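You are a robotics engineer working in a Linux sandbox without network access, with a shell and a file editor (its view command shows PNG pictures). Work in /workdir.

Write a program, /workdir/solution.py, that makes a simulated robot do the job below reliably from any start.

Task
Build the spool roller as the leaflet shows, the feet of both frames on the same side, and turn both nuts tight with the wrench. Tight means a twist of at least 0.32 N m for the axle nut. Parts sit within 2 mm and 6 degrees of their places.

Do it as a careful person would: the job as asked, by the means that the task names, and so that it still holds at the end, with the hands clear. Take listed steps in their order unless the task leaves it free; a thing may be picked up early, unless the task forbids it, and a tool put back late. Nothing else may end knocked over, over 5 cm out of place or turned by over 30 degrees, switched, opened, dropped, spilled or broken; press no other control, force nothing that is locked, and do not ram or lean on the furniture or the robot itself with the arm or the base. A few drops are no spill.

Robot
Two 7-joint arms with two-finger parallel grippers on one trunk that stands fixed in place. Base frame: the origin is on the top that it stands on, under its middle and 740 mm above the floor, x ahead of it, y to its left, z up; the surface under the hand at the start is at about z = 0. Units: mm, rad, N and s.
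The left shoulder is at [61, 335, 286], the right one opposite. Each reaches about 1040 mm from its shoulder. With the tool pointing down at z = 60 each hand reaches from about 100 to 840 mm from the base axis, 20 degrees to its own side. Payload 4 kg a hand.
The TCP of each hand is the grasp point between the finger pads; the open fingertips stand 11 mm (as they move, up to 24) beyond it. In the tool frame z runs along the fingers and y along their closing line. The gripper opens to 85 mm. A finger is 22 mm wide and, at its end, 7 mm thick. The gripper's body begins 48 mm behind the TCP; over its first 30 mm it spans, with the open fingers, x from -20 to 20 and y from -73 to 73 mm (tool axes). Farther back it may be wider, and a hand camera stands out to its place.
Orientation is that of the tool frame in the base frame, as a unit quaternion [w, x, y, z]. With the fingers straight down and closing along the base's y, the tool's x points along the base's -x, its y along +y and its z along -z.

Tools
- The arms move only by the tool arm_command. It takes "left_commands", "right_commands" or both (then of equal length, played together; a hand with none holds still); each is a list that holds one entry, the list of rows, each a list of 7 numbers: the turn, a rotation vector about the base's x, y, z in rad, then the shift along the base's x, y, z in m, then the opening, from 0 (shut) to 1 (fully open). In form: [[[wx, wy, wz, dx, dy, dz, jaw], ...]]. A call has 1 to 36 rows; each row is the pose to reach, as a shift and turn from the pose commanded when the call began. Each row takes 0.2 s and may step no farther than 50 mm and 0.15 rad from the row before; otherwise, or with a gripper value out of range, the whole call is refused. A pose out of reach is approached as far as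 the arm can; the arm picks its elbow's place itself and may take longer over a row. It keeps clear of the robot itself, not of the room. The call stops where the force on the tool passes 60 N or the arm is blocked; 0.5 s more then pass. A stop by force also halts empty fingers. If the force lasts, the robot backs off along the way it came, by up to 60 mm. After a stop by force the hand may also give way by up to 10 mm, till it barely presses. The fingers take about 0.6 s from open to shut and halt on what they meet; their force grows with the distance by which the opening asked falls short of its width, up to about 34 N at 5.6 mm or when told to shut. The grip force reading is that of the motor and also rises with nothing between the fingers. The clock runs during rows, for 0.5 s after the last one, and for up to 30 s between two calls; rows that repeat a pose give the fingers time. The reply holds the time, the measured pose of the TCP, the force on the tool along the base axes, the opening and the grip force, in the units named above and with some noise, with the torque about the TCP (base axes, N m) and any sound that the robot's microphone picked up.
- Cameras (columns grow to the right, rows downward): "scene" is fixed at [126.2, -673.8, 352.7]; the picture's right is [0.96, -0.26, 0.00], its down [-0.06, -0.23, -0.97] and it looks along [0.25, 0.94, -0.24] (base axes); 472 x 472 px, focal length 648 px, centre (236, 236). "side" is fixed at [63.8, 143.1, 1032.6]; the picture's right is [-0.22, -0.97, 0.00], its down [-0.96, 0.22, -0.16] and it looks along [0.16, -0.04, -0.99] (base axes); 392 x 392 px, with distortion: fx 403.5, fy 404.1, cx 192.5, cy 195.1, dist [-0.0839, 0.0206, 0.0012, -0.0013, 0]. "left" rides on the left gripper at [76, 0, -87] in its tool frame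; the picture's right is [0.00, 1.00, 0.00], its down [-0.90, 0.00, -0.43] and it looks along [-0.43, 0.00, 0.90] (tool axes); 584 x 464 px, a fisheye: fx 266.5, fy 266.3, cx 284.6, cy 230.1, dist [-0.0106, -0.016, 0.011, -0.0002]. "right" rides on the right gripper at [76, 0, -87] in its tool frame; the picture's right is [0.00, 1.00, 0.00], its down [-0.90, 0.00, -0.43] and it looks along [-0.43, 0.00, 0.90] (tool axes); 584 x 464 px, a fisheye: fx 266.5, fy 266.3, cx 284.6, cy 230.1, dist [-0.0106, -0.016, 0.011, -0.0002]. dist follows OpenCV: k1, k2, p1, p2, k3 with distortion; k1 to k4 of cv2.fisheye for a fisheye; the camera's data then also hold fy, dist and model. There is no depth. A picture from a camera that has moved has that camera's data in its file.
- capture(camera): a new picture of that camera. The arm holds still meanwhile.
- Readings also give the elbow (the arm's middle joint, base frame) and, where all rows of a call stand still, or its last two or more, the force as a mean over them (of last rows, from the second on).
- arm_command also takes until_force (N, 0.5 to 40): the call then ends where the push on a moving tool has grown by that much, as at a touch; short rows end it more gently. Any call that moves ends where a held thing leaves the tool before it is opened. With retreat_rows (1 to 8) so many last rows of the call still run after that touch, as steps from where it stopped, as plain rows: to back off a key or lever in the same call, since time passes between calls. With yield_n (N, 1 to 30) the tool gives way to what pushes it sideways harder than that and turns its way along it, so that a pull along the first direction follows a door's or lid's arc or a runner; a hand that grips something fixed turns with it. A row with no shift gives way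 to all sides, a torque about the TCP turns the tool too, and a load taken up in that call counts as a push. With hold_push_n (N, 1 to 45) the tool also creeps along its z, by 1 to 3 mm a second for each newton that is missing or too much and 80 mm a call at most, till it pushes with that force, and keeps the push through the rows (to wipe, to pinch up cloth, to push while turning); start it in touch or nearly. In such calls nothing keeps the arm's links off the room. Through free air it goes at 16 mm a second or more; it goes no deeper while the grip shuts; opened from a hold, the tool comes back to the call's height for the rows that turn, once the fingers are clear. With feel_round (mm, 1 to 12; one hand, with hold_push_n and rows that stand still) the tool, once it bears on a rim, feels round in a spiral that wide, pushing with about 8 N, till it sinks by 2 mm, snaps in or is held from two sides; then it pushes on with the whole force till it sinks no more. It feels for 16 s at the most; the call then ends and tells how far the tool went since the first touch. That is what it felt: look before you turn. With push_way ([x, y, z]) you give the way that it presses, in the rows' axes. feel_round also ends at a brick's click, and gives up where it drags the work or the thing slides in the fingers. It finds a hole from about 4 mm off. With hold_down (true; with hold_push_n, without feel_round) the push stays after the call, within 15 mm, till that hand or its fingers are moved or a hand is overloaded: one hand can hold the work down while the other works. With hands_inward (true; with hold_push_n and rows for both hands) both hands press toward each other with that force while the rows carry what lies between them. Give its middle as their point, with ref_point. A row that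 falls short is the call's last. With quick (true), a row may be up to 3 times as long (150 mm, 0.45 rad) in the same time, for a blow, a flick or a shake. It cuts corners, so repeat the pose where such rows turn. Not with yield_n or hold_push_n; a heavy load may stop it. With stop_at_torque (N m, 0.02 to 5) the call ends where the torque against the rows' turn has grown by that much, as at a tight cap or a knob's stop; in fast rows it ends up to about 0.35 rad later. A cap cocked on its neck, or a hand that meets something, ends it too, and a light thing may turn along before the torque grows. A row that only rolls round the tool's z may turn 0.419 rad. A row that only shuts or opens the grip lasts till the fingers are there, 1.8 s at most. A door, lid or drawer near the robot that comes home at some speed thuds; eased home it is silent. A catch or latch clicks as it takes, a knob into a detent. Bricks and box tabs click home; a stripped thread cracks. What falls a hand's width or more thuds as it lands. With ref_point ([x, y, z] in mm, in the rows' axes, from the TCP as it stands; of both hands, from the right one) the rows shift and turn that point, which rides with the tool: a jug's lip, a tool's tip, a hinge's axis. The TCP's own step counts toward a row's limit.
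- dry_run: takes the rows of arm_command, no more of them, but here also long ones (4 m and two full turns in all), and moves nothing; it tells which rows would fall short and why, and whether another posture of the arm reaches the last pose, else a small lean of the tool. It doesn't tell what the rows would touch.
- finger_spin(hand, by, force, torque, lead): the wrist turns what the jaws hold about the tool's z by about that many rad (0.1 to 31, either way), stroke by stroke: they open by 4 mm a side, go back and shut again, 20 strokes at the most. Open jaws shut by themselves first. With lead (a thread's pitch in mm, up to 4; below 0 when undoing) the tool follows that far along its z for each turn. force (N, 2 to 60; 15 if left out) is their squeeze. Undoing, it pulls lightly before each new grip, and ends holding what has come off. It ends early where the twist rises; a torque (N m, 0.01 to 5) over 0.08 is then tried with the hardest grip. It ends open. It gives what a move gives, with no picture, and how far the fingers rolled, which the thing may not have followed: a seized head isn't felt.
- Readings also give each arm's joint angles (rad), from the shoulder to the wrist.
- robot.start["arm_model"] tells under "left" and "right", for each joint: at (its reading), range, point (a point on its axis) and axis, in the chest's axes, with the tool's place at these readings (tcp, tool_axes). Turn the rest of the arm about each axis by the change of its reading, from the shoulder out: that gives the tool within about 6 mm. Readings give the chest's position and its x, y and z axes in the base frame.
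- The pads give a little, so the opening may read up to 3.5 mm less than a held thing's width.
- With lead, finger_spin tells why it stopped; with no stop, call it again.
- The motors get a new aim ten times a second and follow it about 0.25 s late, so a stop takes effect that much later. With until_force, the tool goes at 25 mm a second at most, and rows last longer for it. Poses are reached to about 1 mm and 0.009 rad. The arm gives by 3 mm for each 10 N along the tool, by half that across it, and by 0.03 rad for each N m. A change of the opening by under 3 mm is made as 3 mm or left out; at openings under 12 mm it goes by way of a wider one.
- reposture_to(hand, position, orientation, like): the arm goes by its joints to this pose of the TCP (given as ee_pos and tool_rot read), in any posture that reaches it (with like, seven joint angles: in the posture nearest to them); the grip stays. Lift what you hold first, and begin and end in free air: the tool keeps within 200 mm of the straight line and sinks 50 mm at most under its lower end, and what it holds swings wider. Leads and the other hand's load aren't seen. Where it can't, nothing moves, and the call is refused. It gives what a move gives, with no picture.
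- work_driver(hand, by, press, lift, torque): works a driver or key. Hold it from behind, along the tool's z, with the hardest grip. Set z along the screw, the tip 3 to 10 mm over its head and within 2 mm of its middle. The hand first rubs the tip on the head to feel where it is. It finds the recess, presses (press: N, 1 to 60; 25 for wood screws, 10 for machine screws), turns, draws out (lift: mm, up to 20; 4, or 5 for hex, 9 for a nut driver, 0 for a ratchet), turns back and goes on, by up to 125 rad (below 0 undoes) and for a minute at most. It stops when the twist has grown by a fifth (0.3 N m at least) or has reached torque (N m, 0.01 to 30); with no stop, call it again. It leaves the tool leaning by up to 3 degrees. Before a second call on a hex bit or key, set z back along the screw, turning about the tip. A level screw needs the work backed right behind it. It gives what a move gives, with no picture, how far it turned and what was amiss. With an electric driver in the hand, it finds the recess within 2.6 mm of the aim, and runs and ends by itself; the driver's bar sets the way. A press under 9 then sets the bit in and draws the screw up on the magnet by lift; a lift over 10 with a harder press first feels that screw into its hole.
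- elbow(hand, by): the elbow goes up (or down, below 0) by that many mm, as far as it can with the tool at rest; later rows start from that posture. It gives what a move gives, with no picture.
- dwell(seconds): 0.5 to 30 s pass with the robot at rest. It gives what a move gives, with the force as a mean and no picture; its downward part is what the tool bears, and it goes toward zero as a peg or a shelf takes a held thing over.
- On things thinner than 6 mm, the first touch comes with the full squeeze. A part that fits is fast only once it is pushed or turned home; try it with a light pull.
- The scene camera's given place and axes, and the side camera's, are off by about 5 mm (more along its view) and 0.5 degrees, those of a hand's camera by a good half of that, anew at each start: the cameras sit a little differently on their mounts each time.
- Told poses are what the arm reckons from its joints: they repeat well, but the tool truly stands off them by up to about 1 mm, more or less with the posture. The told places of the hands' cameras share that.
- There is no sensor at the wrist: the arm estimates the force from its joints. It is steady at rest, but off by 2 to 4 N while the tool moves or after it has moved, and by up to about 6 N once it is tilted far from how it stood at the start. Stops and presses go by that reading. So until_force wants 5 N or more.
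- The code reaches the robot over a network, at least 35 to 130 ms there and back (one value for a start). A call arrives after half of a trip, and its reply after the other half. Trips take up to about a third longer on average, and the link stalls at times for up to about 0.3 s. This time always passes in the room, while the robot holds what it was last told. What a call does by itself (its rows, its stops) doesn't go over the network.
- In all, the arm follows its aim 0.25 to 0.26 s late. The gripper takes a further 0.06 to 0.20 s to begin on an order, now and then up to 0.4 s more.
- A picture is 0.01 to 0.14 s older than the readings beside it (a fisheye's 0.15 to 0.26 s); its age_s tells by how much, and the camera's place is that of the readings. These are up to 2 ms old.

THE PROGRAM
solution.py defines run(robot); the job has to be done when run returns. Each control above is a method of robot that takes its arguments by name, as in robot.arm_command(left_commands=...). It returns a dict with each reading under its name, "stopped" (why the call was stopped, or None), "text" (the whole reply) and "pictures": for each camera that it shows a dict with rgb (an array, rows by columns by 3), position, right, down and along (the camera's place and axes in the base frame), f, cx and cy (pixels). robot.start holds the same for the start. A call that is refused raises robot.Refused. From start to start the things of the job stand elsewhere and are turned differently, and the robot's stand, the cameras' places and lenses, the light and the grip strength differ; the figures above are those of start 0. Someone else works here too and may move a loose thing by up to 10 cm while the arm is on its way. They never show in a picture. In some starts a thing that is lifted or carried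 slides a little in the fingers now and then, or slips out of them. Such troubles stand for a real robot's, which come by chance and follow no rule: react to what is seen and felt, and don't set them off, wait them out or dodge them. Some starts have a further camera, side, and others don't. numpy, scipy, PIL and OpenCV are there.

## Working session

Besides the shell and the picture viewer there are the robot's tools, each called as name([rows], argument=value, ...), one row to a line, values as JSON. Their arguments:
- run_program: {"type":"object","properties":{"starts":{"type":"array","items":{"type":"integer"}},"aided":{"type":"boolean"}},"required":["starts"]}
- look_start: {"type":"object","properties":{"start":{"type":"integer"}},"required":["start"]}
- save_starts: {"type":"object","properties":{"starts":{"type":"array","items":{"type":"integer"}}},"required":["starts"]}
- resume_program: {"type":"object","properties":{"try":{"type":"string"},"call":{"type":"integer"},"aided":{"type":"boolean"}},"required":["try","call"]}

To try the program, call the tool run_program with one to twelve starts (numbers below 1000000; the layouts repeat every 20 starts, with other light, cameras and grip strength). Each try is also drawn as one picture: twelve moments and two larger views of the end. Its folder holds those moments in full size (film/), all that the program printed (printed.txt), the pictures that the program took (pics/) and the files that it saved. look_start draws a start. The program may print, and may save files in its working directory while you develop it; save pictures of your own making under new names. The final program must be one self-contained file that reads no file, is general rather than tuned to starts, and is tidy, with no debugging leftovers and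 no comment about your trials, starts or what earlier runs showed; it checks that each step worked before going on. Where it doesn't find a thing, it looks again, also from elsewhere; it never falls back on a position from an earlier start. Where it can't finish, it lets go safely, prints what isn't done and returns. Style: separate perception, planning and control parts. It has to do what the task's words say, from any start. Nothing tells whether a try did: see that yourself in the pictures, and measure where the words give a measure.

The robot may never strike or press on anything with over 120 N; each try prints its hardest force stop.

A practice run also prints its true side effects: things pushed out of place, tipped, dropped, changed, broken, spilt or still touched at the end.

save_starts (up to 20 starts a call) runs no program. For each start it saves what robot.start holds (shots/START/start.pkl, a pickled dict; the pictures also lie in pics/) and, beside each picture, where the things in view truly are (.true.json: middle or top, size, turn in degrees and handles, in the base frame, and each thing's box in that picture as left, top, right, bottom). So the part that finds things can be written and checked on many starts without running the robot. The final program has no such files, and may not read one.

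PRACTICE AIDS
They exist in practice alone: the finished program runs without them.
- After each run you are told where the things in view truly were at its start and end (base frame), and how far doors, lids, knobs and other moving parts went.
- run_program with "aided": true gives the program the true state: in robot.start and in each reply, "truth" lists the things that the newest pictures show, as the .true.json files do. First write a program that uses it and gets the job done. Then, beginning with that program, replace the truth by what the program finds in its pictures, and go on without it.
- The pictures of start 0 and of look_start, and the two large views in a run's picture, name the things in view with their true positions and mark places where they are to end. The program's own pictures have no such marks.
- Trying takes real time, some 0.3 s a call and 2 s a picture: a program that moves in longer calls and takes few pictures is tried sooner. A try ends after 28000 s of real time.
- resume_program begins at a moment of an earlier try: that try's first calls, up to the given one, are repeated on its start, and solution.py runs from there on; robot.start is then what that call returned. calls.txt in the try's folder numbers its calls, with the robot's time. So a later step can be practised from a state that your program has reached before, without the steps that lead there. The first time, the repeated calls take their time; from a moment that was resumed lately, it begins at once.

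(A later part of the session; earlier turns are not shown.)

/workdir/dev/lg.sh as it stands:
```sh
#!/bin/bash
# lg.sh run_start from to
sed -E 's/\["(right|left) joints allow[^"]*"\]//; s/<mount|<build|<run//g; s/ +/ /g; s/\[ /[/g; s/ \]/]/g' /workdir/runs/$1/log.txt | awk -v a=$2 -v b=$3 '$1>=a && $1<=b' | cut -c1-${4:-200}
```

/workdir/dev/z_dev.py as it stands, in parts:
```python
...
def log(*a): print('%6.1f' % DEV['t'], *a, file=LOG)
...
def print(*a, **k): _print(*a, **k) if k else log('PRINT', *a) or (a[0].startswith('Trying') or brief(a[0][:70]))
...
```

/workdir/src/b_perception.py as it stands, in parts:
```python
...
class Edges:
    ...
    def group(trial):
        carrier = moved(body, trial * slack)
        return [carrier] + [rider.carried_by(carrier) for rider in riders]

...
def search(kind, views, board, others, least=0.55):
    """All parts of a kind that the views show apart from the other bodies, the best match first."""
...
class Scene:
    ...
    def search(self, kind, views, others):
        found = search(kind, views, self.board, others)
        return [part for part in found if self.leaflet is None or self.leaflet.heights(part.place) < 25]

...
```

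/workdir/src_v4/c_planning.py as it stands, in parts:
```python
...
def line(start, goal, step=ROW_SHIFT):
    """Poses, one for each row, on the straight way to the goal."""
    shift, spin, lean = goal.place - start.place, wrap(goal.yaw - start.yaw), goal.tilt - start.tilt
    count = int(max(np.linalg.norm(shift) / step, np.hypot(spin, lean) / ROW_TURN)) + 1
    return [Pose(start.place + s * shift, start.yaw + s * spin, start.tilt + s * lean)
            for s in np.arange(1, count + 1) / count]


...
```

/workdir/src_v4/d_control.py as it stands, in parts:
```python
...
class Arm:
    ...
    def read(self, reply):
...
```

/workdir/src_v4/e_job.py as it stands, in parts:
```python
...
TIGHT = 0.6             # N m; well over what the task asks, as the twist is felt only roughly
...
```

```bash
cd /workdir && ./dev/lg.sh 013_start164 950 1004 260 | grep -v -E "^ *[0-9.]+ (look|TWIST|in_hand|FACTS)" | sed -E 's/W[0-9]+$//; s/<tighten<tighten_both//; s/<attempt//' | cut -c1-210
```

```text
 952.1 l go<slide_on [282.7 48.9 138.4] y-261.2 t-0.0 r161 d [-0.1 0.4 -0.] F [2. -0.9 1.9] T [0.19 0.19 0.37] w 13.6 
 953.1 l look_at_jaw<follow_nut<slide_on<tighten [282.9 48.7 138.7] y-261.2 t-0.0 r161 d [0.1 0.2 0.3] F [1.9 -0.8 1.8] T [0.18 0.17 0.35] w 13.6 
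 953.1 FOLLOW back 21.0 True top [303.76 -90.19 112.17] -89.7 s0.93 miss [0.39 -0.22 -0.37] jaw [295.32 -20.65 121.33] -66.5
 954.3 l go<slide_on [284.3 44.4 138.2] y-261.2 t-0.0 r161 d [-0.4 -0.3 -0.1] F [1.7 -0.9 0.7] T [0.22 0.21 0.13] w 13.6 
 955.8 l slide_on [287. 38.8 137.7] y-261.2 t-0.0 r162 d [-0.1 -0.3 -0.6] F [2.4 -1.2 -0.3] T [0.28 0.42 0.18] w 13.6 
 956.9 l look_at_jaw<follow_nut<slide_on<tighten [287. 38.9 138.] y-261.2 t-0.0 r162 d [-0.1 -0.2 -0.3] F [2.4 -1.4 -0.3] T [0.31 0.42 0.18] w 13.6 
 956.9 FOLLOW back 11 True top [303.68 -90.25 112.17] -89.6 s0.82 miss [-0.19 -0.25 0.04] jaw [299.4 -30.39 120.91] -66.5
 958.4 l slide_on [289.3 34.1 137.9] y-261.2 t-0.0 r162 d [0.2 -0.5 -0.4] F [2.1 -1.4 -0.6] T [0.29 0.5 0.01] w 13.6 
 959.5 l look_at_jaw<follow_nut<slide_on<tighten [289.2 34.3 138.] y-261.2 t-0.0 r162 d [0.1 -0.3 -0.3] F [2.1 -1.3 -0.4] T [0.3 0.49 0.02] w 13.6 
 959.5 FOLLOW back 6 True top [303.91 -90.47 112.17] -89.6 s0.86 miss [-0.01 -0.28 0.12] jaw [301.58 -35.02 120.81] -66.5
 961.1 l slide_on [290.8 30. 137.9] y-261.2 t-0.0 r162 d [-0.3 0.2 -0.4] F [3.8 -2.2 -0.5] T [0.48 0.79 0.17] w 13.6 
 962.1 l look_at_jaw<follow_nut<slide_on<tighten [290.8 30. 137.9] y-261.2 t-0.0 r162 d [-0.3 0.2 -0.4] F [3.6 -2.2 -0.6] T [0.5 0.79 0.17] w 13.6 
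 962.1 FOLLOW back 0.8 True top [303.92 -90.47 112.17] -89.6 s0.88 miss [0.7 -0.04 0.19] jaw [303.11 -39.24 120.74] -66.5
 963.6 l twist_at<stroke [290.8 30. 137.9] y-261.2 t-0.0 r162 d [-0.3 0.2 -0.4] F [3.7 -2.1 -0.6] T [0.49 0.8 0.17] w 13.6 
 964.5 l twist_at<stroke [290.8 30. 137.9] y-261.2 t-0.0 r162 d [-0.3 0.2 -0.4] F [3.6 -2.1 -0.5] T [0.5 0.78 0.17] w 13.6 
 965.5 l twist_at<stroke [290.8 30. 137.9] y-261.2 t-0.0 r162 d [-0.3 0.2 -0.4] F [3.7 -2.2 -0.5] T [0.5 0.79 0.16] w 13.6 
 966.4 l twist_at<stroke [293.6 30. 138.3] y-262.6 t-0.0 r161 d [0.7 -0.1 0.] F [3.1 -0.7 0.] T [0.09 0.54 0.18] w 13.6 
 967.4 l twist_at<stroke [295.1 30.5 138.1] y-264.4 t0.2 r159 d [0.5 0.2 -0.2] F [2.5 -0.2 0.2] T [-0.09 0.55 0.15] w 13.6 
 968.4 l twist_at<stroke [297.2 30.5 137.9] y-265.5 t0.0 r158 d [0.8 -0. -0.4] F [2.7 2.2 0.7] T [-0.05 0.4 0.2] w 13.6 
 969.4 l twist_at<stroke [298.4 31. 138.] y-266.7 t0.0 r157 d [0.2 0.3 -0.3] F [2.6 0.6 0.] T [-0.12 0.42 0.33] w 13.6 
 970.4 l look_at_jaw<follow_nut<stroke<tighten [298.9 31. 138.] y-267.1 t0.0 r156 d [0.7 0.3 -0.3] F [3.2 0.3 0.] T [-0.16 0.44 0.38] w 13.6 
 970.4 FOLLOW back 0.8 True top [303.79 -90.46 112.17] -91.1 s0.85 miss [0.79 -0.05 0.08] jaw [304.47 -39.1 120.85] -72.3
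 971.6 l twist_at<stroke [300.7 31.1 138.1] y-268.5 t0.0 r155 d [0.8 0.3 -0.2] F [2.8 2.2 0.3] T [-0.09 0.36 0.35] w 13.6 
 972.5 l twist_at<stroke [302.1 30.9 138.1] y-269.9 t-0.1 r154 d [0.4 0. -0.2] F [3.4 1.8 1.] T [-0.03 0.45 0.35] w 13.6 
 973.5 l twist_at<stroke [303.9 30.9 138.4] y88.5 t-0.2 r152 d [0.4 -0. 0.1] F [2.2 0.9 0.9] T [0.16 0.1 0.27] w 13.6 
 974.4 l twist_at<stroke [305.7 31. 138.6] y87.2 t-0.2 r151 d [0.4 0.1 0.3] F [2.9 -0.9 0.] T [0.29 0.38 0.36] w 13.6 
 975.5 l look_at_jaw<follow_nut<stroke<tighten [305.7 31. 138.6] y87.1 t-0.3 r151 d [0.4 0.1 0.3] F [2.9 -1.8 -0.2] T [0.3 0.39 0.33] w 13.6 
 975.5 FOLLOW back 0.8 True top [303.71 -90.67 112.17] -91.2 s0.82 miss [0.89 0.07 -0.09] jaw [304.51 -39.21 121.02] -78.2
 976.6 l twist_at<stroke [307.6 31. 138.5] y85.7 t-0.4 r150 d [0.5 0.2 0.2] F [1.6 0. 0.4] T [0.21 0.3 0.36] w 13.6 
 977.6 l twist_at<stroke [309.3 31. 138.5] y84.3 t-0.2 r148 d [0.5 0.3 0.2] F [1.3 1.2 2.] T [0.3 0.24 0.36] w 13.6 
 978.6 l twist_at<stroke [311.4 30.8 138.7] y82.9 t-0.2 r147 d [0.8 0.2 0.4] F [0.6 1.6 1.3] T [0.39 0.22 0.42] w 13.6 
 979.5 l twist_at<stroke [312.9 30.8 138.5] y81.7 t-0.2 r146 d [0.5 0.4 0.2] F [-0.6 1.6 1.4] T [0.25 0.1 0.36] w 13.6 
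 980.6 l look_at_jaw<follow_nut<stroke<tighten [313. 30.8 138.4] y81.7 t-0.2 r146 d [0.6 0.4 0.1] F [-0.5 1.5 1.5] T [0.25 0.04 0.34] w 13.6 
 980.6 FOLLOW back 0.8 True top [304.38 -90.45 112.17] -91.2 s0.83 miss [0.78 -0.18 0.1] jaw [305.59 -39.04 120.83] -83.5
 981.7 l twist_at<stroke [314.8 30.3 138.9] y80.2 t-0.2 r144 d [0.7 0.2 0.6] F [0.2 1.3 1.1] T [0.27 0.12 0.46] w 13.6 
 982.7 l twist_at<stroke [316.5 30.1 139.] y78.8 t-0.3 r143 d [0.6 0.2 0.7] F [0.3 2.1 1.7] T [0.13 0.12 0.54] w 14.0 
 983.7 l twist_at<stroke [318.4 30.1 138.8] y77.3 t-0.3 r141 d [0.8 0.6 0.5] F [0.1 1.8 2.5] T [0.12 0.02 0.47] w 14.0 
 984.6 l twist_at<stroke [320.2 29.7 138.8] y76.0 t-0.3 r140 d [0.8 0.5 0.5] F [-0.8 1.4 2.] T [0.18 0.04 0.62] w 14.0 
 985.7 l look_at_jaw<follow_nut<stroke<tighten [320.4 29.7 138.8] y75.9 t-0.3 r140 d [1. 0.5 0.5] F [-0.7 1.2 1.9] T [0.2 0.02 0.6] w 14.0 
 985.7 FOLLOW back 0.8 True top [305.06 -90.49 112.17] -91.2 s0.88 miss [0.78 -0.09 0.65] jaw [306.33 -39.09 120.29] -89.4
 986.8 l twist_at<stroke [321.8 29.3 138.9] y74.7 t-0.2 r139 d [0.7 0.6 0.6] F [-0.1 1.4 3.9] T [0.23 0.22 0.45] w 14.0 
 987.8 l twist_at<stroke [323.6 29.1 138.9] y73.2 t-0.3 r138 d [0.8 0.8 0.6] F [0.4 1.7 3.6] T [0.39 0.2 0.53] w 14.0 
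 988.8 l twist_at<stroke [325.4 28.6 139.1] y71.9 t-0.3 r137 d [0.9 0.8 0.8] F [1. 3.4 3.8] T [0.19 0.36 0.55] w 14.0 
 989.7 l twist_at<stroke [327.7 27.9 138.9] y70.3 t-0.1 r135 d [1.5 0.7 0.6] F [1.8 2.3 3.4] T [0.3 0.38 0.58] w 14.0 
 990.8 l look_at_jaw<follow_nut<stroke<tighten [327.8 27.9 138.9] y70.2 t-0.1 r135 d [1.6 0.7 0.6] F [2.2 2.4 3.6] T [0.27 0.4 0.55] w 14.0 
 990.8 FOLLOW back 0.8 True top [305.7 -90.58 112.17] -91.2 s0.87 miss [0.65 -0.21 0.2] jaw [307.2 -39.33 120.73] -95.0
 991.9 l twist_at<stroke [328.9 27.3 138.8] y69.1 t-0.1 r133 d [1. 0.6 0.5] F [2.2 1. 2.5] T [0.2 0.19 0.71] w 14.0 
 992.8 l twist_at<stroke [330.8 26.2 138.8] y67.8 t-0.1 r133 d [1.2 0.2 0.5] F [1.8 0.7 4.2] T [0.09 0.56 0.85] w 14.0 
 993.8 l twist_at<stroke [331.7 25.5 138.9] y66.7 t-0.1 r132 d [0.5 0.1 0.6] F [2.3 0.4 2.4] T [0.14 0.5 0.95] w 14.4 
 994.7 l twist_at<stroke [333.4 24.4 138.7] y65.3 t-0.1 r130 d [0.6 -0.3 0.4] F [1.3 0.2 4.4] T [0.21 0.36 1.03] w 14.8 
 995.8 l look_at_jaw<follow_nut<stroke<tighten [333.4 24.5 138.6] y65.1 t-0.0 r130 d [0.6 -0.2 0.3] F [1.5 -1.6 1.7] T [0.19 0.33 1.11] w 14.8 
 995.8 FOLLOW back 0.8 False top [306.83 -92.7 112.17] -92.6 s0.85 miss [1. 2.72 0.34] jaw [306.87 -40.66 120.59] -100.1
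 996.9 l twist_at<stroke [329.2 25.4 139.3] y67.7 t0.1 r133 d [1.6 -1.4 1.] F [4.8 -3.4 1.3] T [0.36 0.42 0.55] w 14.0 
 996.9 ## flat0.82
 999.3 l tighten<tighten_both<<genexpr> [330.6 47. 137.8] y68.1 t-0.0 r131 d [0.2 -0.6 -0.5] F [1.3 -1. 1.5] T [0.28 0.12 0.01] w 13.6 
1002.1 l travel<line_up [282.7 47.9 172.7] y-261.1 t0.0 r161 d [0.3 -0.2 0.2] F [2.2 1. 1.4] T [0.11 0.39 0.14] w 13.6 
1003.1 l look_at_jaw<line_up [282.7 48. 172.6] y-261.1 t0.0 r161 d [0.3 -0.1 0.1] F [2.4 1. 1.3] T [0.11 0.44 0.13] w 13.6 
1003.1 ## HAND4.3
1003.1 refit False axle frame [304.1 -90.03 18.17] up s0.86 truth-est [21.9 -2.88 4.83] tilt 21 yaw -89.40
1003.1 ## NOFRAME
```

```bash
cd /workdir && cat > dev/t45.py <<'E'
import re,sys,numpy as np
from PIL import Image, ImageDraw
def strokes(run):
    L=open(f'/workdir/runs/{run}/log.txt').read().split('\n'); out=[]; cur=None
    for l in L:
        if 'twist_at<stroke' in l:
            w=float(re.search(r' w ([\d.]+)',l).group(1)); F=np.array(re.search(r'F \[([^\]]*)\]',l).group(1).split(),float)
            if cur is None: cur=dict(run=run,t=float(l.split()[0]),rows=[],facts=[last]); out.append(cur)
            cur['w']=w; cur['F']=F
        elif ' TWIST ' in l:
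            m=re.search(r'TWIST (\S+) = T (\S+) lag (\S+) yaw (\S+)',l); cur['rows'].append([*map(float,m.groups()),cur['w']])
        elif 'FACTS' in l:
            last=(len(cur['rows']) if cur else 0,l)
            if cur: cur['facts'].append(last)
        elif cur and re.search('## (TIGHT|flat)',l): cur['end']=l.split('##')[1]; cur=None
    return out
if __name__=='__main__':
    S=[s for st in range(164,176) for s in strokes(f'013_start{st}')]
    W,H=400,250; im=Image.new('RGB',(4*W,H*((len(S)+3)//4)),'white'); d=ImageDraw.Draw(im)
    for k,s in enumerate(S):
        R=np.array(s['rows']); a=-((R[:,3]-R[0,3]+180)%360-180); ox,oy=k%4*W+20,k//4*H+H-50
        P=lambda x,y:(ox+x*7,oy-y*160)
        for y in (0,.32,.55,1): d.line([P(0,y),P(52,y)],fill=(200,200,200))
        for x in range(0,51,10): d.line([P(x,0),P(x,1)],fill=(200,200,200))
        d.line([P(x,y) for x,y in zip(a,R[:,1])],fill='red'); d.line([P(x,y/0.03) for x,y in zip(a,R[:,2])],fill='blue')
        d.line([P(x,(y-R[0,4])/2) for x,y in zip(a,R[:,4])],fill='green')
        d.text((ox,oy-195),f"{s['run'][-3:]} t{s['t']:.0f} {s.get('end')} w{R[0,4]}",fill='black')
    im.save('/workdir/dev/o.png'); print(len(S))
E
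python3 dev/t45.py
```

```text
23
```

View /workdir/dev/o.png

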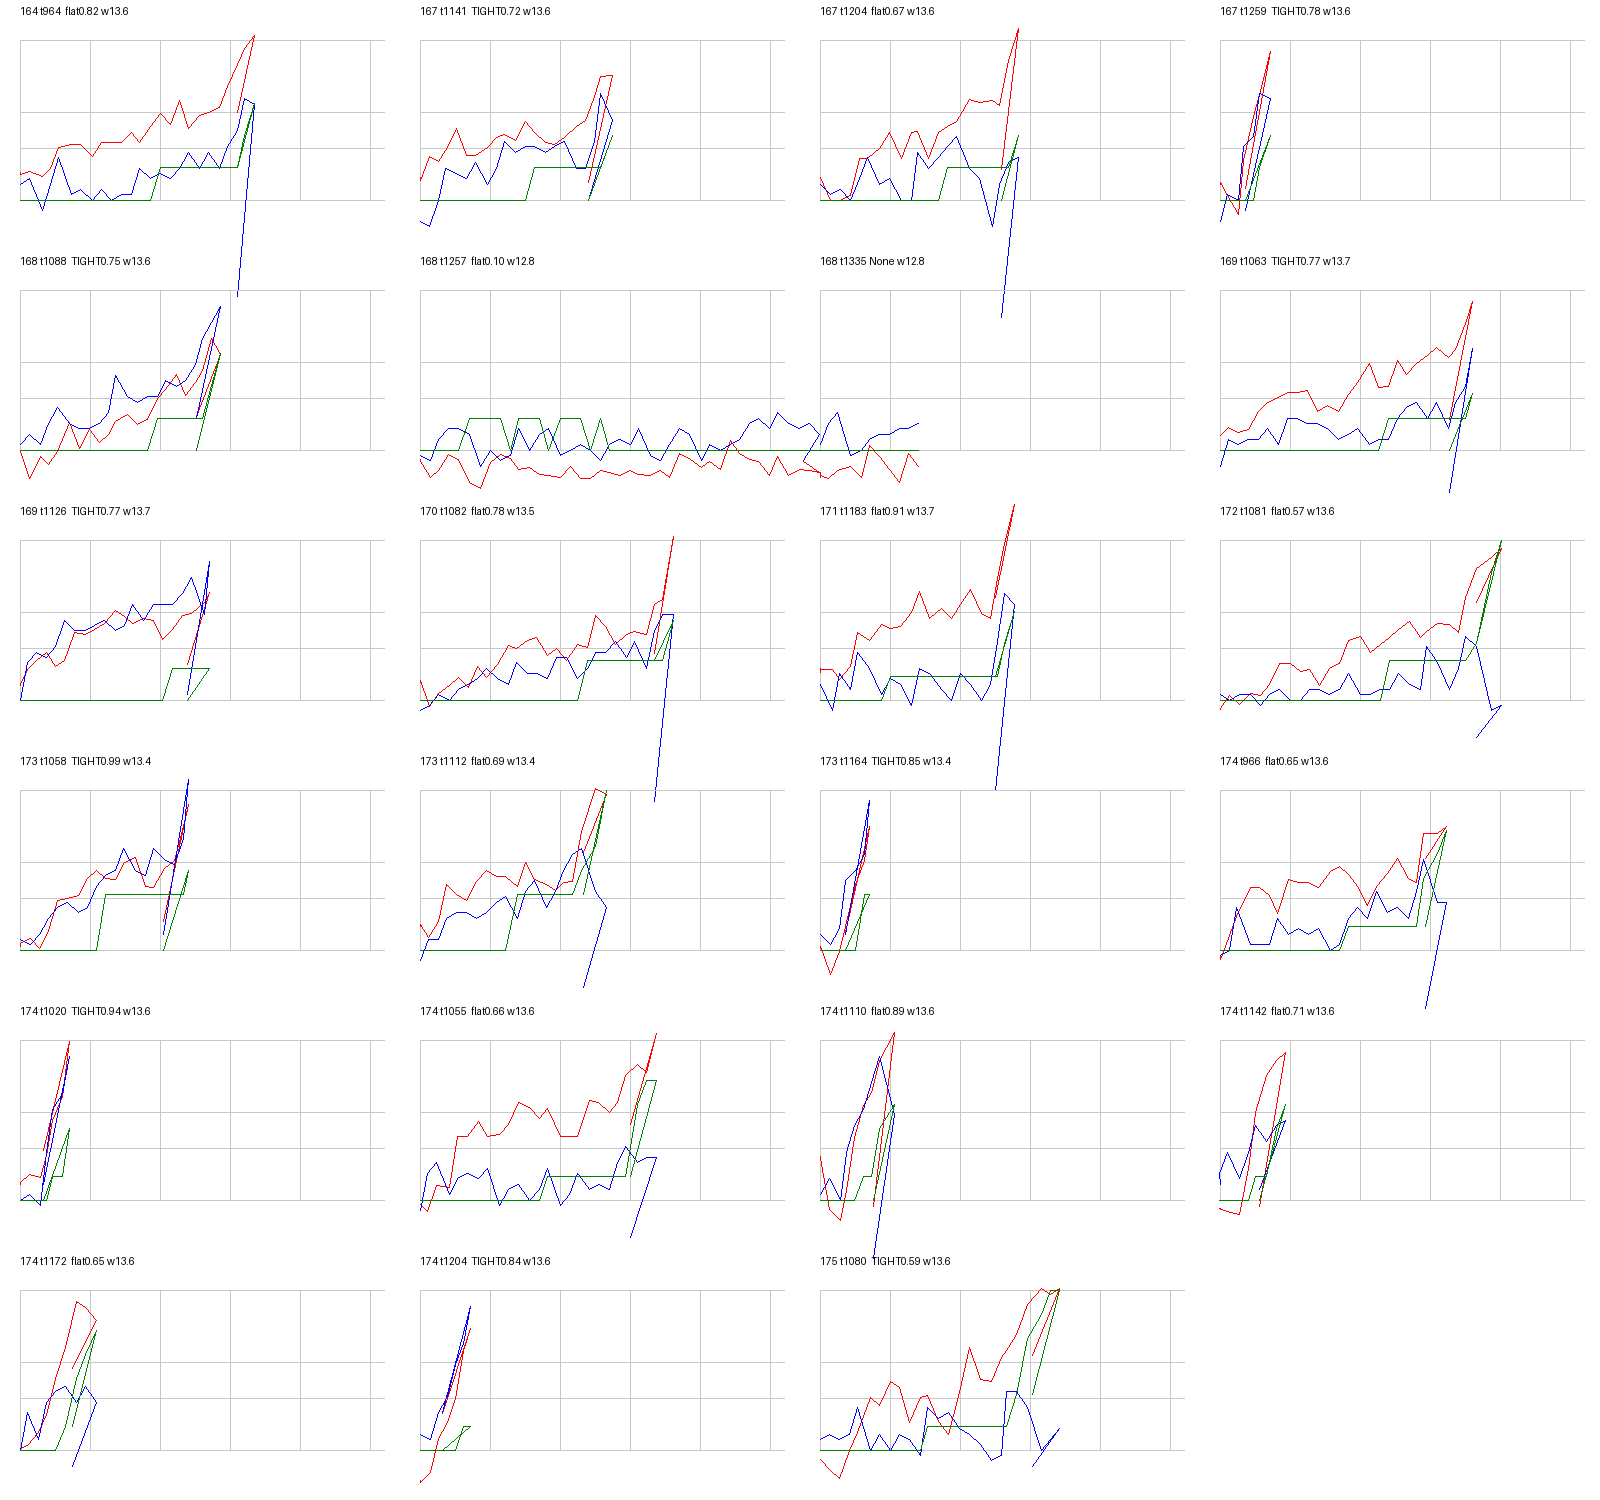

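```bash
cd /workdir && cat src/b_perception.py
```

```text
# ======================================================================================
# Perception
# ======================================================================================

COLOURS = {
    "teal": lambda r, g, b: g - r - 0.7 * np.maximum(b - g, 0),
    "blue": lambda r, g, b: b - np.maximum(g, r),
    "orange": lambda r, g, b: r - 0.7 * g - 0.3 * b,
    "yellow": lambda r, g, b: np.minimum(r, g) - b - abs(r - g),
    "dim yellow": lambda r, g, b: 200 * (np.minimum(r, g) - b - 0.6 * abs(r - g)) / (r + g + b + 40) - 0.4 * b,
    "red": lambda r, g, b: r - g - 0.6 * np.maximum(g - b, 0),
    "wood": lambda r, g, b: 300 * (r - b) / (r + b + 30),
    "steel": lambda r, g, b: 300 * (b - r) / (r + b + 30),
    "not blue": lambda r, g, b: 0.75 * (r + g - b),
    "hue": lambda r, g, b: r - b,
    "light": lambda r, g, b: (r + g) / 2,
    "dark": lambda r, g, b: -(r + g + b) / 3,
    "dim red": lambda r, g, b: 2 * COLOURS["red"](r, g, b),
}
EITHER_WAY = {"hue"}        # features that may rise or fall at an edge
LEAST_LEVEL = {"yellow": 0.0, "dim yellow": -20.0, "red": 30.0}     # what a feature has to reach just inside an edge
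SHADED = {SPACER: replace(SPACER, colour="dark"), BEARING: replace(BEARING, colour="dim red"),
          NUT: replace(NUT, colour="dark", seen=NUT.solid),
          SPANNER: replace(SPANNER, colour="hue", seen=spanner_head(False), holes=())}      # parts between the fingers
NUT_ON_FRAME = replace(NUT, colour="not blue", seen=[disc(7.1, 3.25, 3.25)])       # however it is turned
LEDGES = (22.0, 99.5, 116.0)    # a small part that falls may come to rest on a frame or on a mounted roller
CLEAR_EDGE = 10.0       # fall of a colour feature per pixel that counts as a full edge
FIELD_OF_VIEW = 60 * DEG


class Mount:
    """How a camera sits on its hand: place and axes (as rows) in the tool frame."""

    def __init__(self, picture, tcp, tool):
        self.told_axes = np.array([picture[k] for k in ("right", "down", "along")]) @ tool
        self.axes = self.told_axes
        self.place = (np.array(picture["position"]) - tcp) @ tool


class View:
    """A picture of a hand's fisheye camera, with the pose and opening of that hand."""

    def __init__(self, picture, tcp, width, mount):
        told = np.array([picture[k] for k in ("right", "down", "along")])
        self.tool = Rotation.from_matrix(told.T @ mount.told_axes).as_matrix()
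        self.tcp, self.mount = np.array(tcp, float), mount
        self.rgb = np.asarray(picture["rgb"])
        self.focal = np.array([picture["f"], picture["fy"]])
        self.centre = np.array([picture["cx"], picture["cy"]])
        self.bend = np.r_[np.array(picture["dist"], float)[::-1], 1.0]
        fingers = Kind("fingers", "", [], [box(*ranges) for ranges in finger_boxes(width)])
        self.hand = [Body(fingers, self.tcp, self.tool)]
        self.features = {}

    @property
    def eye(self):
        return self.tcp + self.tool @ self.mount.place

    @property
    def axes(self):
        return self.mount.axes @ self.tool.T

    def project(self, points):
        local = (points - self.eye) @ self.axes.T
        aside = np.maximum(np.hypot(local[..., 0], local[..., 1]), 1e-9)
        angle = np.arctan2(aside, local[..., 2])
        scale = angle * np.polyval(self.bend, np.minimum(angle, 1.5) ** 2) / aside
        return self.centre + self.focal * local[..., :2] * scale[..., None]

    def rays(self, pixels):
        flat = (pixels - self.centre) / self.focal
        angle = bent = np.linalg.norm(flat, axis=-1, keepdims=True)
        for _ in range(4):
            angle = bent / np.polyval(self.bend, angle ** 2)
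        return np.concatenate([unit(flat) * np.sin(angle), np.cos(angle)], axis=-1) @ self.axes

    def on_level(self, pixels, z):
        rays = self.rays(pixels)
        return self.eye + rays * (z - self.eye[2]) / np.minimum(rays[..., 2:], -0.05)

    def shows(self, points, others=()):
        """Which points are in the picture and not hidden by the hand or by the other bodies."""
        pixels, rays = self.project(points), unit(points - self.eye)
        size = np.array(self.rgb.shape[1::-1])
        free = (rays @ self.axes[2] > np.cos(FIELD_OF_VIEW)) & np.all((pixels > 4) & (pixels < size - 5), axis=1)
        distance = np.linalg.norm(points - self.eye, axis=1)
        for body in [*self.hand, *others]:
            corners = body.corners()
            middle = corners.mean(axis=0)
            near = free & (np.linalg.norm(np.cross(rays, middle - self.eye), axis=1)
                           < np.linalg.norm(corners - middle, axis=1).max())
            if near.any():
                free[near] = body.entry(self.eye, rays[near]) > distance[near] - 1.5
        return free

    def feature(self, colour):
        if colour not in self.features:
            smooth = cv2.GaussianBlur(self.rgb.astype(np.float32), (0, 0), 0.7)
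            self.features[colour] = COLOURS[colour](*np.moveaxis(smooth, 2, 0))
        return self.features[colour]

    def sample(self, colour, pixels):
        return ndimage.map_coordinates(self.feature(colour), [pixels[..., 1], pixels[..., 0]], order=1, mode="nearest")


@dataclass
class Edges:
    """Silhouette points of a body, each with the edge that was found for it in a view."""
    view: View
    points: np.ndarray
    normals: np.ndarray
    found: np.ndarray
    strength: np.ndarray
    weight: np.ndarray
    shown: float

    def misses(self, body):
        return np.sum((self.view.project(body.to_world(self.points)) - self.found) * self.normals, axis=1)


def find_edges(body, view, others, reach):
    """Looks across the body's visible silhouette for the fall of its colour, up to reach pixels off."""
    eye = body.to_local(view.eye)
    pixel = np.linalg.norm(eye) / view.focal[0]
    step = pixel * (8 if body.kind is BOARD else 2)
    contours = [(*prism.contour(eye, step), False) for prism in body.kind.seen]
    for rim in body.kind.holes:
        if unit(eye)[2] > 0.7:
            points, tangents, outward, side = rim.contour(eye, step)
            contours.append((points, tangents, -outward, side, True))
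    points, tangents, outward, side = (np.concatenate([c[k] for c in contours]) for k in range(4))
    outside, inside = (body.to_world(points + off * pixel * outward) for off in (1.5, -1.5))
    keep = np.concatenate([np.full(len(c[0]), c[4]) for c in contours])
    keep |= np.isinf(body.entry(view.eye, unit(outside - view.eye), body.kind.seen))
    if body.kind.covers:
        for probe in (outside, body.to_world(points)):
            keep &= body.entry(view.eye, unit(probe - view.eye), body.kind.covers) > np.linalg.norm(probe - view.eye, axis=1)
    whole = max(keep.sum(), 1)
    keep &= view.shows(np.vstack([outside, inside]), others).reshape(2, -1).all(axis=0)
    points = points[keep]
    pixels = view.project(body.to_world(points))
    along = unit(view.project(body.to_world(points + 0.1 * tangents[keep])) - pixels)
    normals = np.c_[along[:, 1], -along[:, 0]]
    normals *= np.sign(np.sum(normals * (view.project(outside[keep]) - pixels), axis=1))[:, None]

    colour = "dim yellow" if body.kind is SPACER and not body.upright else body.kind.colour     # its ends are in shade
    steps = np.arange(-reach - 1, reach + 1.1, 0.5)
    profile = view.sample(colour, pixels[:, None] + steps[:, None] * normals[:, None])
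    fall, steps = profile[:, :-2] - profile[:, 2:], steps[1:-1]
    fall = abs(fall) if colour in EITHER_WAY else fall
    best = 1 + np.argmax((fall * np.exp(-0.5 * (steps / reach) ** 2))[:, 1:-1], axis=1)
    before, peak, after = (fall[np.arange(len(fall)), best + k] for k in (-1, 0, 1))
    shift = steps[best] + np.clip(0.25 * (after - before) / np.maximum(2 * peak - before - after, 1e-3), -0.5, 0.5)
    level = profile[np.arange(len(fall)), best - 1]
    strength = np.clip(peak / CLEAR_EDGE, 0, 1) * (level > LEAST_LEVEL.get(colour, -np.inf))
    blurred = (side[keep] > 0.5 * pixel) & (side[keep] < 4 * pixel)     # two edges that run into one
    return Edges(view, points, normals, pixels + shift[:, None] * normals, strength,
                 strength ** 2 * np.where(blurred, 0.15, 1), len(points) / whole)


def moved(body, change):
    return replace(body, place=body.place + change[:3], axes=turn(change[3:6]) @ body.axes)


def settle(misses_at, start, weights, reach):
    """Robust least squares for unknowns that are scaled to a plausible size of one about zero."""
    x = start.copy()
    for _ in range(3):
        misses = misses_at(x)
        slopes = np.array([(misses_at(x + step) - misses) / 1e-3 for step in np.eye(len(x)) * 1e-3]).T
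        trust = weights / (1 + (3 * misses / reach) ** 2)
        x -= np.linalg.solve(slopes.T @ (trust[:, None] * slopes) + np.eye(len(x)), slopes.T @ (trust * misses) + x)
    return x


def fit(body, views, slack, others=(), reaches=(6, 3, 2), riders=()):
    """Moves a body till its silhouettes lie on the edges in the views, and scores the match from 0 to 1.

    slack tells how far it may plausibly shift along and turn about x, y and z. Riders move with it."""
    def group(trial):
        carrier = moved(body, trial * slack)
        return [carrier] + [rider.carried_by(carrier) for rider in riders]

    def misses_at(trial):
        there = group(trial)
        return np.concatenate([e.misses(there[k]) for k, e in edges])

    x, slack = np.zeros(6), np.array(slack, float)
    for reach in reaches:
        members = group(x)
        edges = [(k, find_edges(member, view, [*others, *members[:k], *members[k + 1:]], reach))
                 for k, member in enumerate(members) for view in views]
        edges = [(k, e) for k, e in edges if len(e.points) >= 8]
        if not edges:
            return replace(body, score=0.0)
        x = settle(misses_at, x, np.concatenate([e.weight for _, e in edges]), reach)
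    strength = np.concatenate([e.strength for _, e in edges])
    return replace(group(x)[0], score=np.mean(strength * np.exp(-0.5 * misses_at(x) ** 2)),
                   shown=max(e.shown for _, e in edges), views=tuple(views))


def calibrate(mount, views, bodies, others):
    """Corrects a camera's mount so that views from all round agree on where these level bodies lie."""
    place, axes = mount.place, mount.axes

    def apply(x):
        mount.place, mount.axes = place + 2 * x[:3], axes @ turn(0.3 * DEG * x[3:6])
        return [moved(body, [5 * dx, 5 * dy, 0, 0, 0, 0.02 * spin])
                for body, (dx, dy, spin, _) in zip(bodies, x[6:].reshape(-1, 4))]

    x = np.zeros(6 + 4 * len(bodies))
    for reach in (9, 5, 3, 2, 2):
        edges = [(k, find_edges(body, view, others, reach)) for k, body in enumerate(apply(x)) for view in views]

        def misses_at(trial):
            there = apply(trial)
            return np.concatenate([e.misses(there[k]) + 0.3 * trial[9 + 4 * k] for k, e in edges])
        x = settle(misses_at, x, np.concatenate([e.weight for _, e in edges]), reach)
    return apply(x)


def patches(view, colour, board):
    """The pixels of each patch in which a colour stands out from its surroundings."""
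    feature = view.feature(colour)
    if colour in ("yellow", "red", "steel"):
        around = cv2.medianBlur(np.clip(feature + 128, 0, 255).astype(np.uint8), 61) - 128.0
        if colour == "yellow":      # against the table, the board's wood is yellowish too
            around = np.maximum(around, ndimage.maximum_filter(around, 61) - 10)
        mask = feature - around > (np.maximum(-0.35 * around, 10) if colour == "steel" else 24)
    else:
        mask = feature / (view.rgb.max(axis=2) + 30.0) > {"orange": 0.42, "blue": 0.13, "teal": 0.08}[colour]
    if colour == "steel":
        mask[rows, columns] = beyond_board(board, view.on_level(np.c_[columns, rows], BOARD_TOP)) < -2
    bridge = np.ones((9, 9) if colour == "teal" else (3, 3))       # an axle may cross its frame
    labels = cv2.connectedComponents(cv2.morphologyEx(mask.astype(np.uint8), cv2.MORPH_CLOSE, bridge))[1]
    groups = ndimage.value_indices(labels, ignore_value=0).values()
    return [np.c_[columns, rows].astype(float) for rows, columns in groups if len(rows) >= 10]


def lying_guesses(kind, middle, yaw=0.0):
    return [Body(kind, middle, turn_z(yaw + k * 45 * DEG) @ turn_y(90 * DEG)) for k in range(4)]


def bears(floor, place, board, others):
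    """Whether there is something to rest on at this height and place."""
    if floor in LEDGES:
        return any(abs(tops_around(others, place, 3) - floor) < 1.6)
    return board is None or (beyond_board(board, place) < 5 if floor else -5 < beyond_board(board, place) < 220)


def guesses(kind, view, pixels, board, others):
    """The poses in which a part of this kind, resting on the board, the table or a ledge, could make this patch."""
    size = np.ptp(kind.corners, axis=0)
    face = np.mean([(prism.low + prism.high) / 2 for prism in kind.seen])
    floors = (BOARD_TOP, 0.0, *(LEDGES if size.max() < 30 else ())) if board else (BOARD_TOP,)
    for floor, lying in itertools.product(floors, (False, True) if kind in (SPACER, ROLLER) else (False,)):
        z = floor + (kind.width if lying else kind.height) / 2
        points = view.on_level(pixels, z + face)
        middle = at_height(points.mean(axis=0), z)
        if not bears(floor, middle, board, others):
            continue
        long = np.linalg.eigh(np.cov(points[:, :2].T))[1][:, 1]
        along, yaw = (points - middle)[:, :2] @ long, heading(long)
        if not (0.7 if size[0] > 100 else 0.25) < np.ptp(along) / np.hypot(size[0], kind.height) < 1.6:
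            continue
        if lying:
            yield from lying_guesses(kind, middle, yaw)
        elif kind is SPANNER:
            for inset, end, side in itertools.product((-8, 1, 10, 19), (1, -1), (1, -1)):      # turned over, it is mirrored
                axes = turn_z(heading(end * long)) @ np.diag([1, side, 1])
                yield Body(kind, middle + axes @ [max(end * along) - inset, JAW_PLACE[1], 0], axes @ turn_z(JAW_ANGLE))
        elif kind in (AXLE_FRAME, SIDE_FRAME):
            yield from (Body(kind, middle + turn_z(a) @ [0, 8, 0], turn_z(a)) for a in (yaw, yaw + np.pi))
        else:
            yield from (Body(kind, middle, turn_z(a * DEG)) for a in ((0, 20, 40) if kind is NUT else (0,)))


def slack_of(body, shift=4.0, lift=0.0):
    """How a part may differ from a guess: a lying roller may also rest aslant on an edge."""
    if body.kind is ROLLER and not body.upright:
        return shift, shift, 5 * lift, 0.1 * lift, 0.1 * lift, 0.2
    spins = not body.upright or body.kind not in (SPACER, BEARING, ROLLER)
    return shift, shift, lift, 0, 0, 0.2 * spins


def best_of(bodies):
    return max(bodies, key=lambda body: body.score, default=None)


def lying_spacer(spacer, views, others):
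    """Refits a spacer as lying, whichever way its bore may point."""
    trials = lying_guesses(SPACER, spacer.place, heading(spacer.axes[:, 2]))
< truncated lines 294-304 >
..., 12) + 4 * UP)) for r in (5.4, 2))
    on_peg = any(apart(board.to_world([x, y, 0]), face.place) < 4 for x, y, *_ in SPACER.holders)
    if on_peg or np.median(rim) - bore.mean() > 20:
        return fit(face, views, slack_of(face, 2), others, (3, 2))
    return lying_spacer(replace(spacer, place=at_height(face.place, floor + SPACER.width / 2)), views, others)


def nut_on_frame(nut, view, others):
    """A nut as seen from above on the side frame, or None: its corners show as a sixfold swell of its outline."""
    seen = fit(replace(nut, kind=NUT_ON_FRAME), [view], (1.5, 1.5, 0, 0, 0, 0), others)
    ring, radii, top = circle(1, 72), np.arange(5.6, 8.9, 0.2), seen.place + NUT.height / 2 * UP
    profiles = view.sample(NUT_ON_FRAME.colour, view.project(top + radii[:, None, None] * ring))
    falls = np.maximum(-np.diff(profiles, axis=0), 0) ** 2
    outline = radii[:-1] @ falls / np.maximum(falls.sum(axis=0), 1e-6)
    trust = np.minimum(np.sqrt(falls.sum(axis=0)) / 5, 1) * view.shows(top + 8.5 * ring, others)
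    waves = np.array([np.ones(len(ring))] + [wave(k * heading(ring.T)) for k in (1, 2, 6) for wave in (np.cos, np.sin)])
    swell = np.linalg.lstsq((waves * trust).T, outline * trust, rcond=None)[0][-2:]
    if seen.score < 0.4 or np.linalg.norm(swell) < 0.15:
        return None
    return Body(NUT, seen.place, turn_z(heading(swell) / 6))


def overlap(body, other):
    """Whether a body's middle lies in another one, or so close to it that both cannot be there."""
    local = other.to_local(body.place)
    return any(np.max(p.normals @ local - p.offsets) < 2.5 for p in other.kind.solid if p is not PLANK)


def search(kind, views, board, others, least=0.55):
    """All parts of a kind that the views show apart from the other bodies, the best match first."""
    found = []
    for view in views:
        for pixels in patches(view, kind.colour, board):
            ray = view.rays(pixels.mean(axis=0, keepdims=True))
            if any(np.isfinite(body.entry(view.eye, ray)[0]) for body in [*found, *view.hand, *others]
                   if body.kind in (kind, view.hand[0].kind)):
                continue
            trials = (fit(body, [view], slack_of(body), others, (6, 3)) for body in guesses(kind, view, pixels, board, others))
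            trials = [t for t in trials if t.score > 0.4 and not any(overlap(t, body) for body in others)]
            trials = sorted(trials, key=lambda t: -t.score)[:6]
            best = best_of(fit(t, views, slack_of(t, 2, 0.3), others, (3, 2)) for t in trials)
            if best and kind.colour == "steel" and (best.shown < 0.6 or np.linalg.norm(view.eye - best.place) > 375):
                continue        # grey things are easily mistaken from afar
            if best and best.score > least:
                found.append(spacer_attitude(best, views, board, others) if kind is SPACER else best)
    found.sort(key=lambda body: -body.score)
    return [body for k, body in enumerate(found)
            if all(apart(body.place, better.place) > 0.8 * max(kind.width, 13) for better in found[:k])]


def on_or_off_board(part, earlier, board, others):
    """Near the board's edge, one view does not tell whether a part rests on it or on the table: earlier ones decide."""
    eye, above = part.views[0].eye, part.place[2] - part.corners()[:, 2].min()
    places = {floor: eye + (part.place - eye) * (floor + above - eye[2]) / (part.place[2] - eye[2]) for floor in (0.0, BOARD_TOP)}
    best = best_of(fit(replace(part, place=place), [*part.views, *earlier], slack_of(part, 1), others, (3, 2))
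                   for floor, place in places.items() if bears(floor, place, board, others))
    return fit(best, part.views, slack_of(best, 1), others, (3, 2)) if best and best.score > 0.45 else part


def beside_board(part, board):
    """A part on the table, moved out of the board if it was seen to reach into that."""
    local = board.to_local(part.place)
    across = np.argmax(abs(local[:2]) - PLANK.outline.max(axis=0))
    lacking = max(-beyond_board(board, part.corners()).min(), 0)
    return replace(part, place=part.place + min(lacking, 1.5) * np.sign(local[across]) * board.axes[:, across])


def board_under(frame, views, others):
    """The board, whose nest in the middle holds the axle frame."""
    guess = Body(BOARD, at_height(frame.place, BOARD_TOP / 2), turn_z(frame.yaw))
    return fit(guess, views, (5, 5, 0, 0, 0, 0.02), others)


@dataclass
class Slope:
    """A board that leans, as the leaflet does: its foot line and how it rises behind that."""
    foot: np.ndarray
    back: np.ndarray
    rise: float
    half_width: float

    def heights(self, points, top=290.0):
        depth = (points - self.foot) @ self.back
        inside = (abs((points - self.foot) @ np.cross(UP, self.back)) < self.half_width) & (depth < 1.3 * top / self.rise)
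        return np.where(inside, np.clip(depth * self.rise, 0, top), 0)


def raised_points(views, board):
    """Marks that stand above the table beside the board, triangulated from pairs of views."""
    sift, points = cv2.SIFT_create(1500), [np.zeros((0, 3))]
    marks = [(view, *sift.detectAndCompute(cv2.cvtColor(view.rgb, cv2.COLOR_RGB2GRAY), None)) for view in views]
    for (a, keys_a, looks_a), (b, keys_b, looks_b) in itertools.combinations(marks, 2):
        pairs = [m for m, n in cv2.BFMatcher().knnMatch(looks_a, looks_b, k=2) if m.distance < 0.8 * n.distance]
        if np.linalg.norm(a.eye - b.eye) < 50 or not pairs:
            continue
        from_a = a.rays(np.array([keys_a[m.queryIdx].pt for m in pairs]))
        from_b = b.rays(np.array([keys_b[m.trainIdx].pt for m in pairs]))
        across = np.cross(from_a, from_b)
        spread = np.maximum(np.linalg.norm(across, axis=1), 1e-6)
        distance = np.sum(np.cross(b.eye - a.eye, from_b) * across, axis=1) / spread ** 2
        good = (spread > 0.12) & (distance > 100) & (distance < 700) & (abs(across @ (b.eye - a.eye)) < 2 * spread)
        points.append(a.eye + from_a[good] * distance[good, None])
    points = np.vstack(points)
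    return points[(points[:, 2] > 10) & (points[:, 2] < 300) & (beyond_board(board, points) > 15)]


def find_leaflet(views, board):
    """The leaflet's face, as the steep plane that holds most of the raised marks."""
    points, best = raised_points(views, board), np.zeros((0, 3))
    chance = np.random.default_rng(0)
    for _ in range(600 if len(points) > 10 else 0):
        a, b, c = points[chance.choice(len(points), 3, replace=False)]
        normal = unit(np.cross(b - a, c - a))
        on = abs((points - a) @ normal) < 3
        if 0.2 < abs(normal[2]) < 0.85 and on.sum() > len(best):
            best = points[on]
    if len(best) < 25:
        return None
    middle = np.median(best, axis=0)
    best = best[np.linalg.norm(best - middle, axis=1) < 350]
    middle = best.mean(axis=0)
    normal = np.linalg.eigh(np.cov(best.T))[1][:, 0]
    normal *= np.sign(normal[2])
    back, rise = -unit(at_height(normal, 0)), np.hypot(*normal[:2]) / normal[2]
    side = np.cross(UP, back)
    left, right = np.percentile((best - middle) @ side, [1, 99])
    foot = at_height(middle, 0) - back * middle[2] / rise + side * (left + right) / 2
    return Slope(foot, back, rise, max(right - left, 420) / 2 + 45)


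class Scene:
    """What is known of the table: board, axle frame, leaflet, the loose parts and those mounted."""

    def __init__(self):
        self.board = self.frame = self.leaflet = None
        self.loose = []
        self.mounted = []       # in the frame's own axes
        self.emptied = []       # holders whose part has been taken

    def bodies(self, without=None):
        fixed = [self.board, self.frame] + [part.carried_by(self.frame) for part in self.mounted] if self.frame else []
        return [body for body in fixed + self.loose if body is not without]

    def parts(self, kind):
        return [body for body in self.loose if body.kind is kind]

    def due(self, kind):
        """How many parts of a kind are still to be used."""
        total = sum(len(places) for step, _, places in STEPS if step is kind) or 1
        return total - sum(part.kind is kind for part in self.mounted)

    def seat(self, kind, z, x):
        """A part as it would sit on the frame, in the frame's own axes."""
        return Body(kind, np.array([x, 0, z - BOARD_TOP - AXLE_FRAME.height / 2]), np.eye(3))

    def holder(self, kind, holder):
        x, y, z, yaw = holder
        return Body(kind, at_height(self.board.to_world([x, y, 0]), z), turn_z(self.board.yaw + yaw))

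    def move_frame(self, frame):
        """Takes the frame to be there; the board and what lies on it go with it."""
        def along(body):
            return body.within(self.frame).carried_by(frame)
        for part in self.loose:
            if beyond_board(self.board, part.place) < 0:
                part.place, part.axes = along(part).place, along(part).axes
        self.board, self.frame = along(self.board), frame

    def find_frame(self, views):
        """Finds the axle frame and the board under it anywhere in the views; tells whether that worked."""
        frames = [fit(guess, views, (2, 2, 0, 0, 0, 0.02), (), (3, 2), self.mounted)
                  for guess in search(AXLE_FRAME, views, None, [], 0.4)]
        frame = best_of(frames)
        board = board_under(frame, views, []) if frame and frame.score > 0.5 else None
        if board is None or board.score < 0.3:
            return False
        if self.frame:
            self.move_frame(frame)
        self.frame, self.board = frame, board
        return True

    def refit_frame(self, view, others=()):
        """Corrects the frame's place by a close view of it and of what it carries; tells whether it is still there."""
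        board = fit(self.board, [view], (2, 2, 0, 0, 0, 0.01), [*self.bodies(without=self.board), *others])
        axes = board.axes if board.score > 0.5 else self.board.axes     # the board's long edges show the turn best
        riders = [part for part in self.mounted if part.kind is not NUT]
        frame = fit(replace(self.frame, axes=axes), [view], (2, 2, 0, 0, 0, 0.008), [*self.loose, *others], riders=riders)
        if frame.score > 0.45:
            self.frame, self.board = frame, Body(BOARD, at_height(frame.place, self.board.place[2]), axes)
        return frame.score > 0.45

    def find_parts(self, kind, views):
        """Looks for missing parts of a kind, on their holders and elsewhere."""
        for holder in kind.holders:
            guess = self.holder(kind, holder)
            if holder not in self.emptied and all(apart(guess.place, part.place) > 8 for part in self.parts(kind)):
                part = fit(guess, views, slack_of(guess, 2), self.bodies(), (3, 2))
                self.loose += [part] if part.score > 0.45 and apart(part.place, guess.place) < 4 else []
        missing = self.due(kind) - len(self.parts(kind))
        if missing > 0:
            self.loose += self.search(kind, views, self.bodies())[:missing]

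    def search(self, kind, views, others):
        found = search(kind, views, self.board, others)
        return [part for part in found if self.leaflet is None or self.leaflet.heights(part.place) < 25]

    def look_again(self, part, view):
        """Refits a loose part to a fresh view, or finds where it has gone; None if the view does not show it."""
        others = self.bodies(without=part)
        seen = fit(part, [view], slack_of(part, 3), others)
        if part.kind is SPACER and (min(part.score, seen.score) < 0.35 or apart(seen.place, part.place) > 2.5):
            seen = spacer_attitude(seen, [view], self.board, others)
        elif part.kind is SPACER and not part.upright:
            seen = lying_spacer(seen, [view], others)
        if seen.score < (0.35 if part.kind in (SPACER, SPANNER) else 0.45):
            seen = min(self.search(part.kind, [view], others), key=lambda body: apart(body.place, part.place), default=None)
        if seen and 2 < apart(seen.place, part.place) < 25 and abs(beyond_board(self.board, seen.place)) < 20 and seen.place[2] < 21:
            seen = on_or_off_board(seen, part.views, self.board, others)
        if seen and seen.place[2] < BOARD_TOP:
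            seen = beside_board(seen, self.board)
        self.loose = [body for body in self.loose if body is not part] + ([seen] if seen else [])
        return seen

    def follow_rollers(self, view):
        """Standing rollers are tall enough to be in the hand's way: notes one that is no longer where it was."""
        known = self.parts(ROLLER)
        for new in self.search(ROLLER, [view], self.bodies()) if known else ():
            scores = [fit(old, [view], slack_of(old, 2), self.bodies(without=old)).score for old in known]
            gone = [old for old, score in zip(known, scores) if score < 0.4 and apart(old.place, new.place) < 130]
            if gone and new.score > 0.7:
                gone[0].place, gone[0].axes = new.place, new.axes

    def in_hand(self, held, view):
        """Where in the tool frame a held part is seen to be. Of a small one only a slide along the fingers shows well."""
        hand, long = view.hand[0], held.kind in (SIDE_FRAME, SPANNER)
        part = replace(held, kind=SHADED.get(held.kind, held.kind)).carried_by(hand)
        slack = (2, 2, 2, 0, 0, 0.02 * (held.kind is SIDE_FRAME)) if long else (0.3, 0.3, 2, 0, 0, 0)
        trials = (fit(replace(part, place=part.place + by * hand.axes[:, 2]), [view], slack, (), (4, 2))
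                  for by in (0, -4, 4, -8, 8, 12))
        seen = max(trials, key=lambda body: body.score - 0.015 * long * np.linalg.norm(body.place - part.place)).within(hand)
        slide = seen.place[2] - held.place[2] - 0.5
        if seen.score < 0.42 or not (long or abs(slide) > 1.5):
            return held
        return replace(seen, kind=held.kind) if long else replace(held, place=held.place + slide * UP)

    def follow_top(self, view, others, top=None):
        """The side frame on the axles, which shows how the work sways and turns under the spanner."""
        top = top or next(part for part in self.mounted if part.kind is SIDE_FRAME).carried_by(self.frame)
        return fit(top, [view], (3, 3, 0, 0, 0, 0.03), others, (12, 6, 3, 2))

    def height_over(self, seat, view):
        """How far above its seat a part sits on the axle; None if the view shows none there."""
        part, others = seat.carried_by(self.frame), self.bodies()
        rises = np.arange(0, AXLE_TIP + part.kind.height / 2 - part.place[2], 5)
        best = best_of(fit(replace(part, place=part.place + rise * UP), [view], (0.15, 0.15, 3, 0, 0, 0), others, (3, 2))
                       for rise in rises)
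        return best.place[2] - part.place[2] if best.score > 0.45 else None

    def take(self, part):
        self.loose.remove(part)
        self.emptied += [h for h in part.kind.holders if apart(self.holder(part.kind, h).place, part.place) < 5]
```

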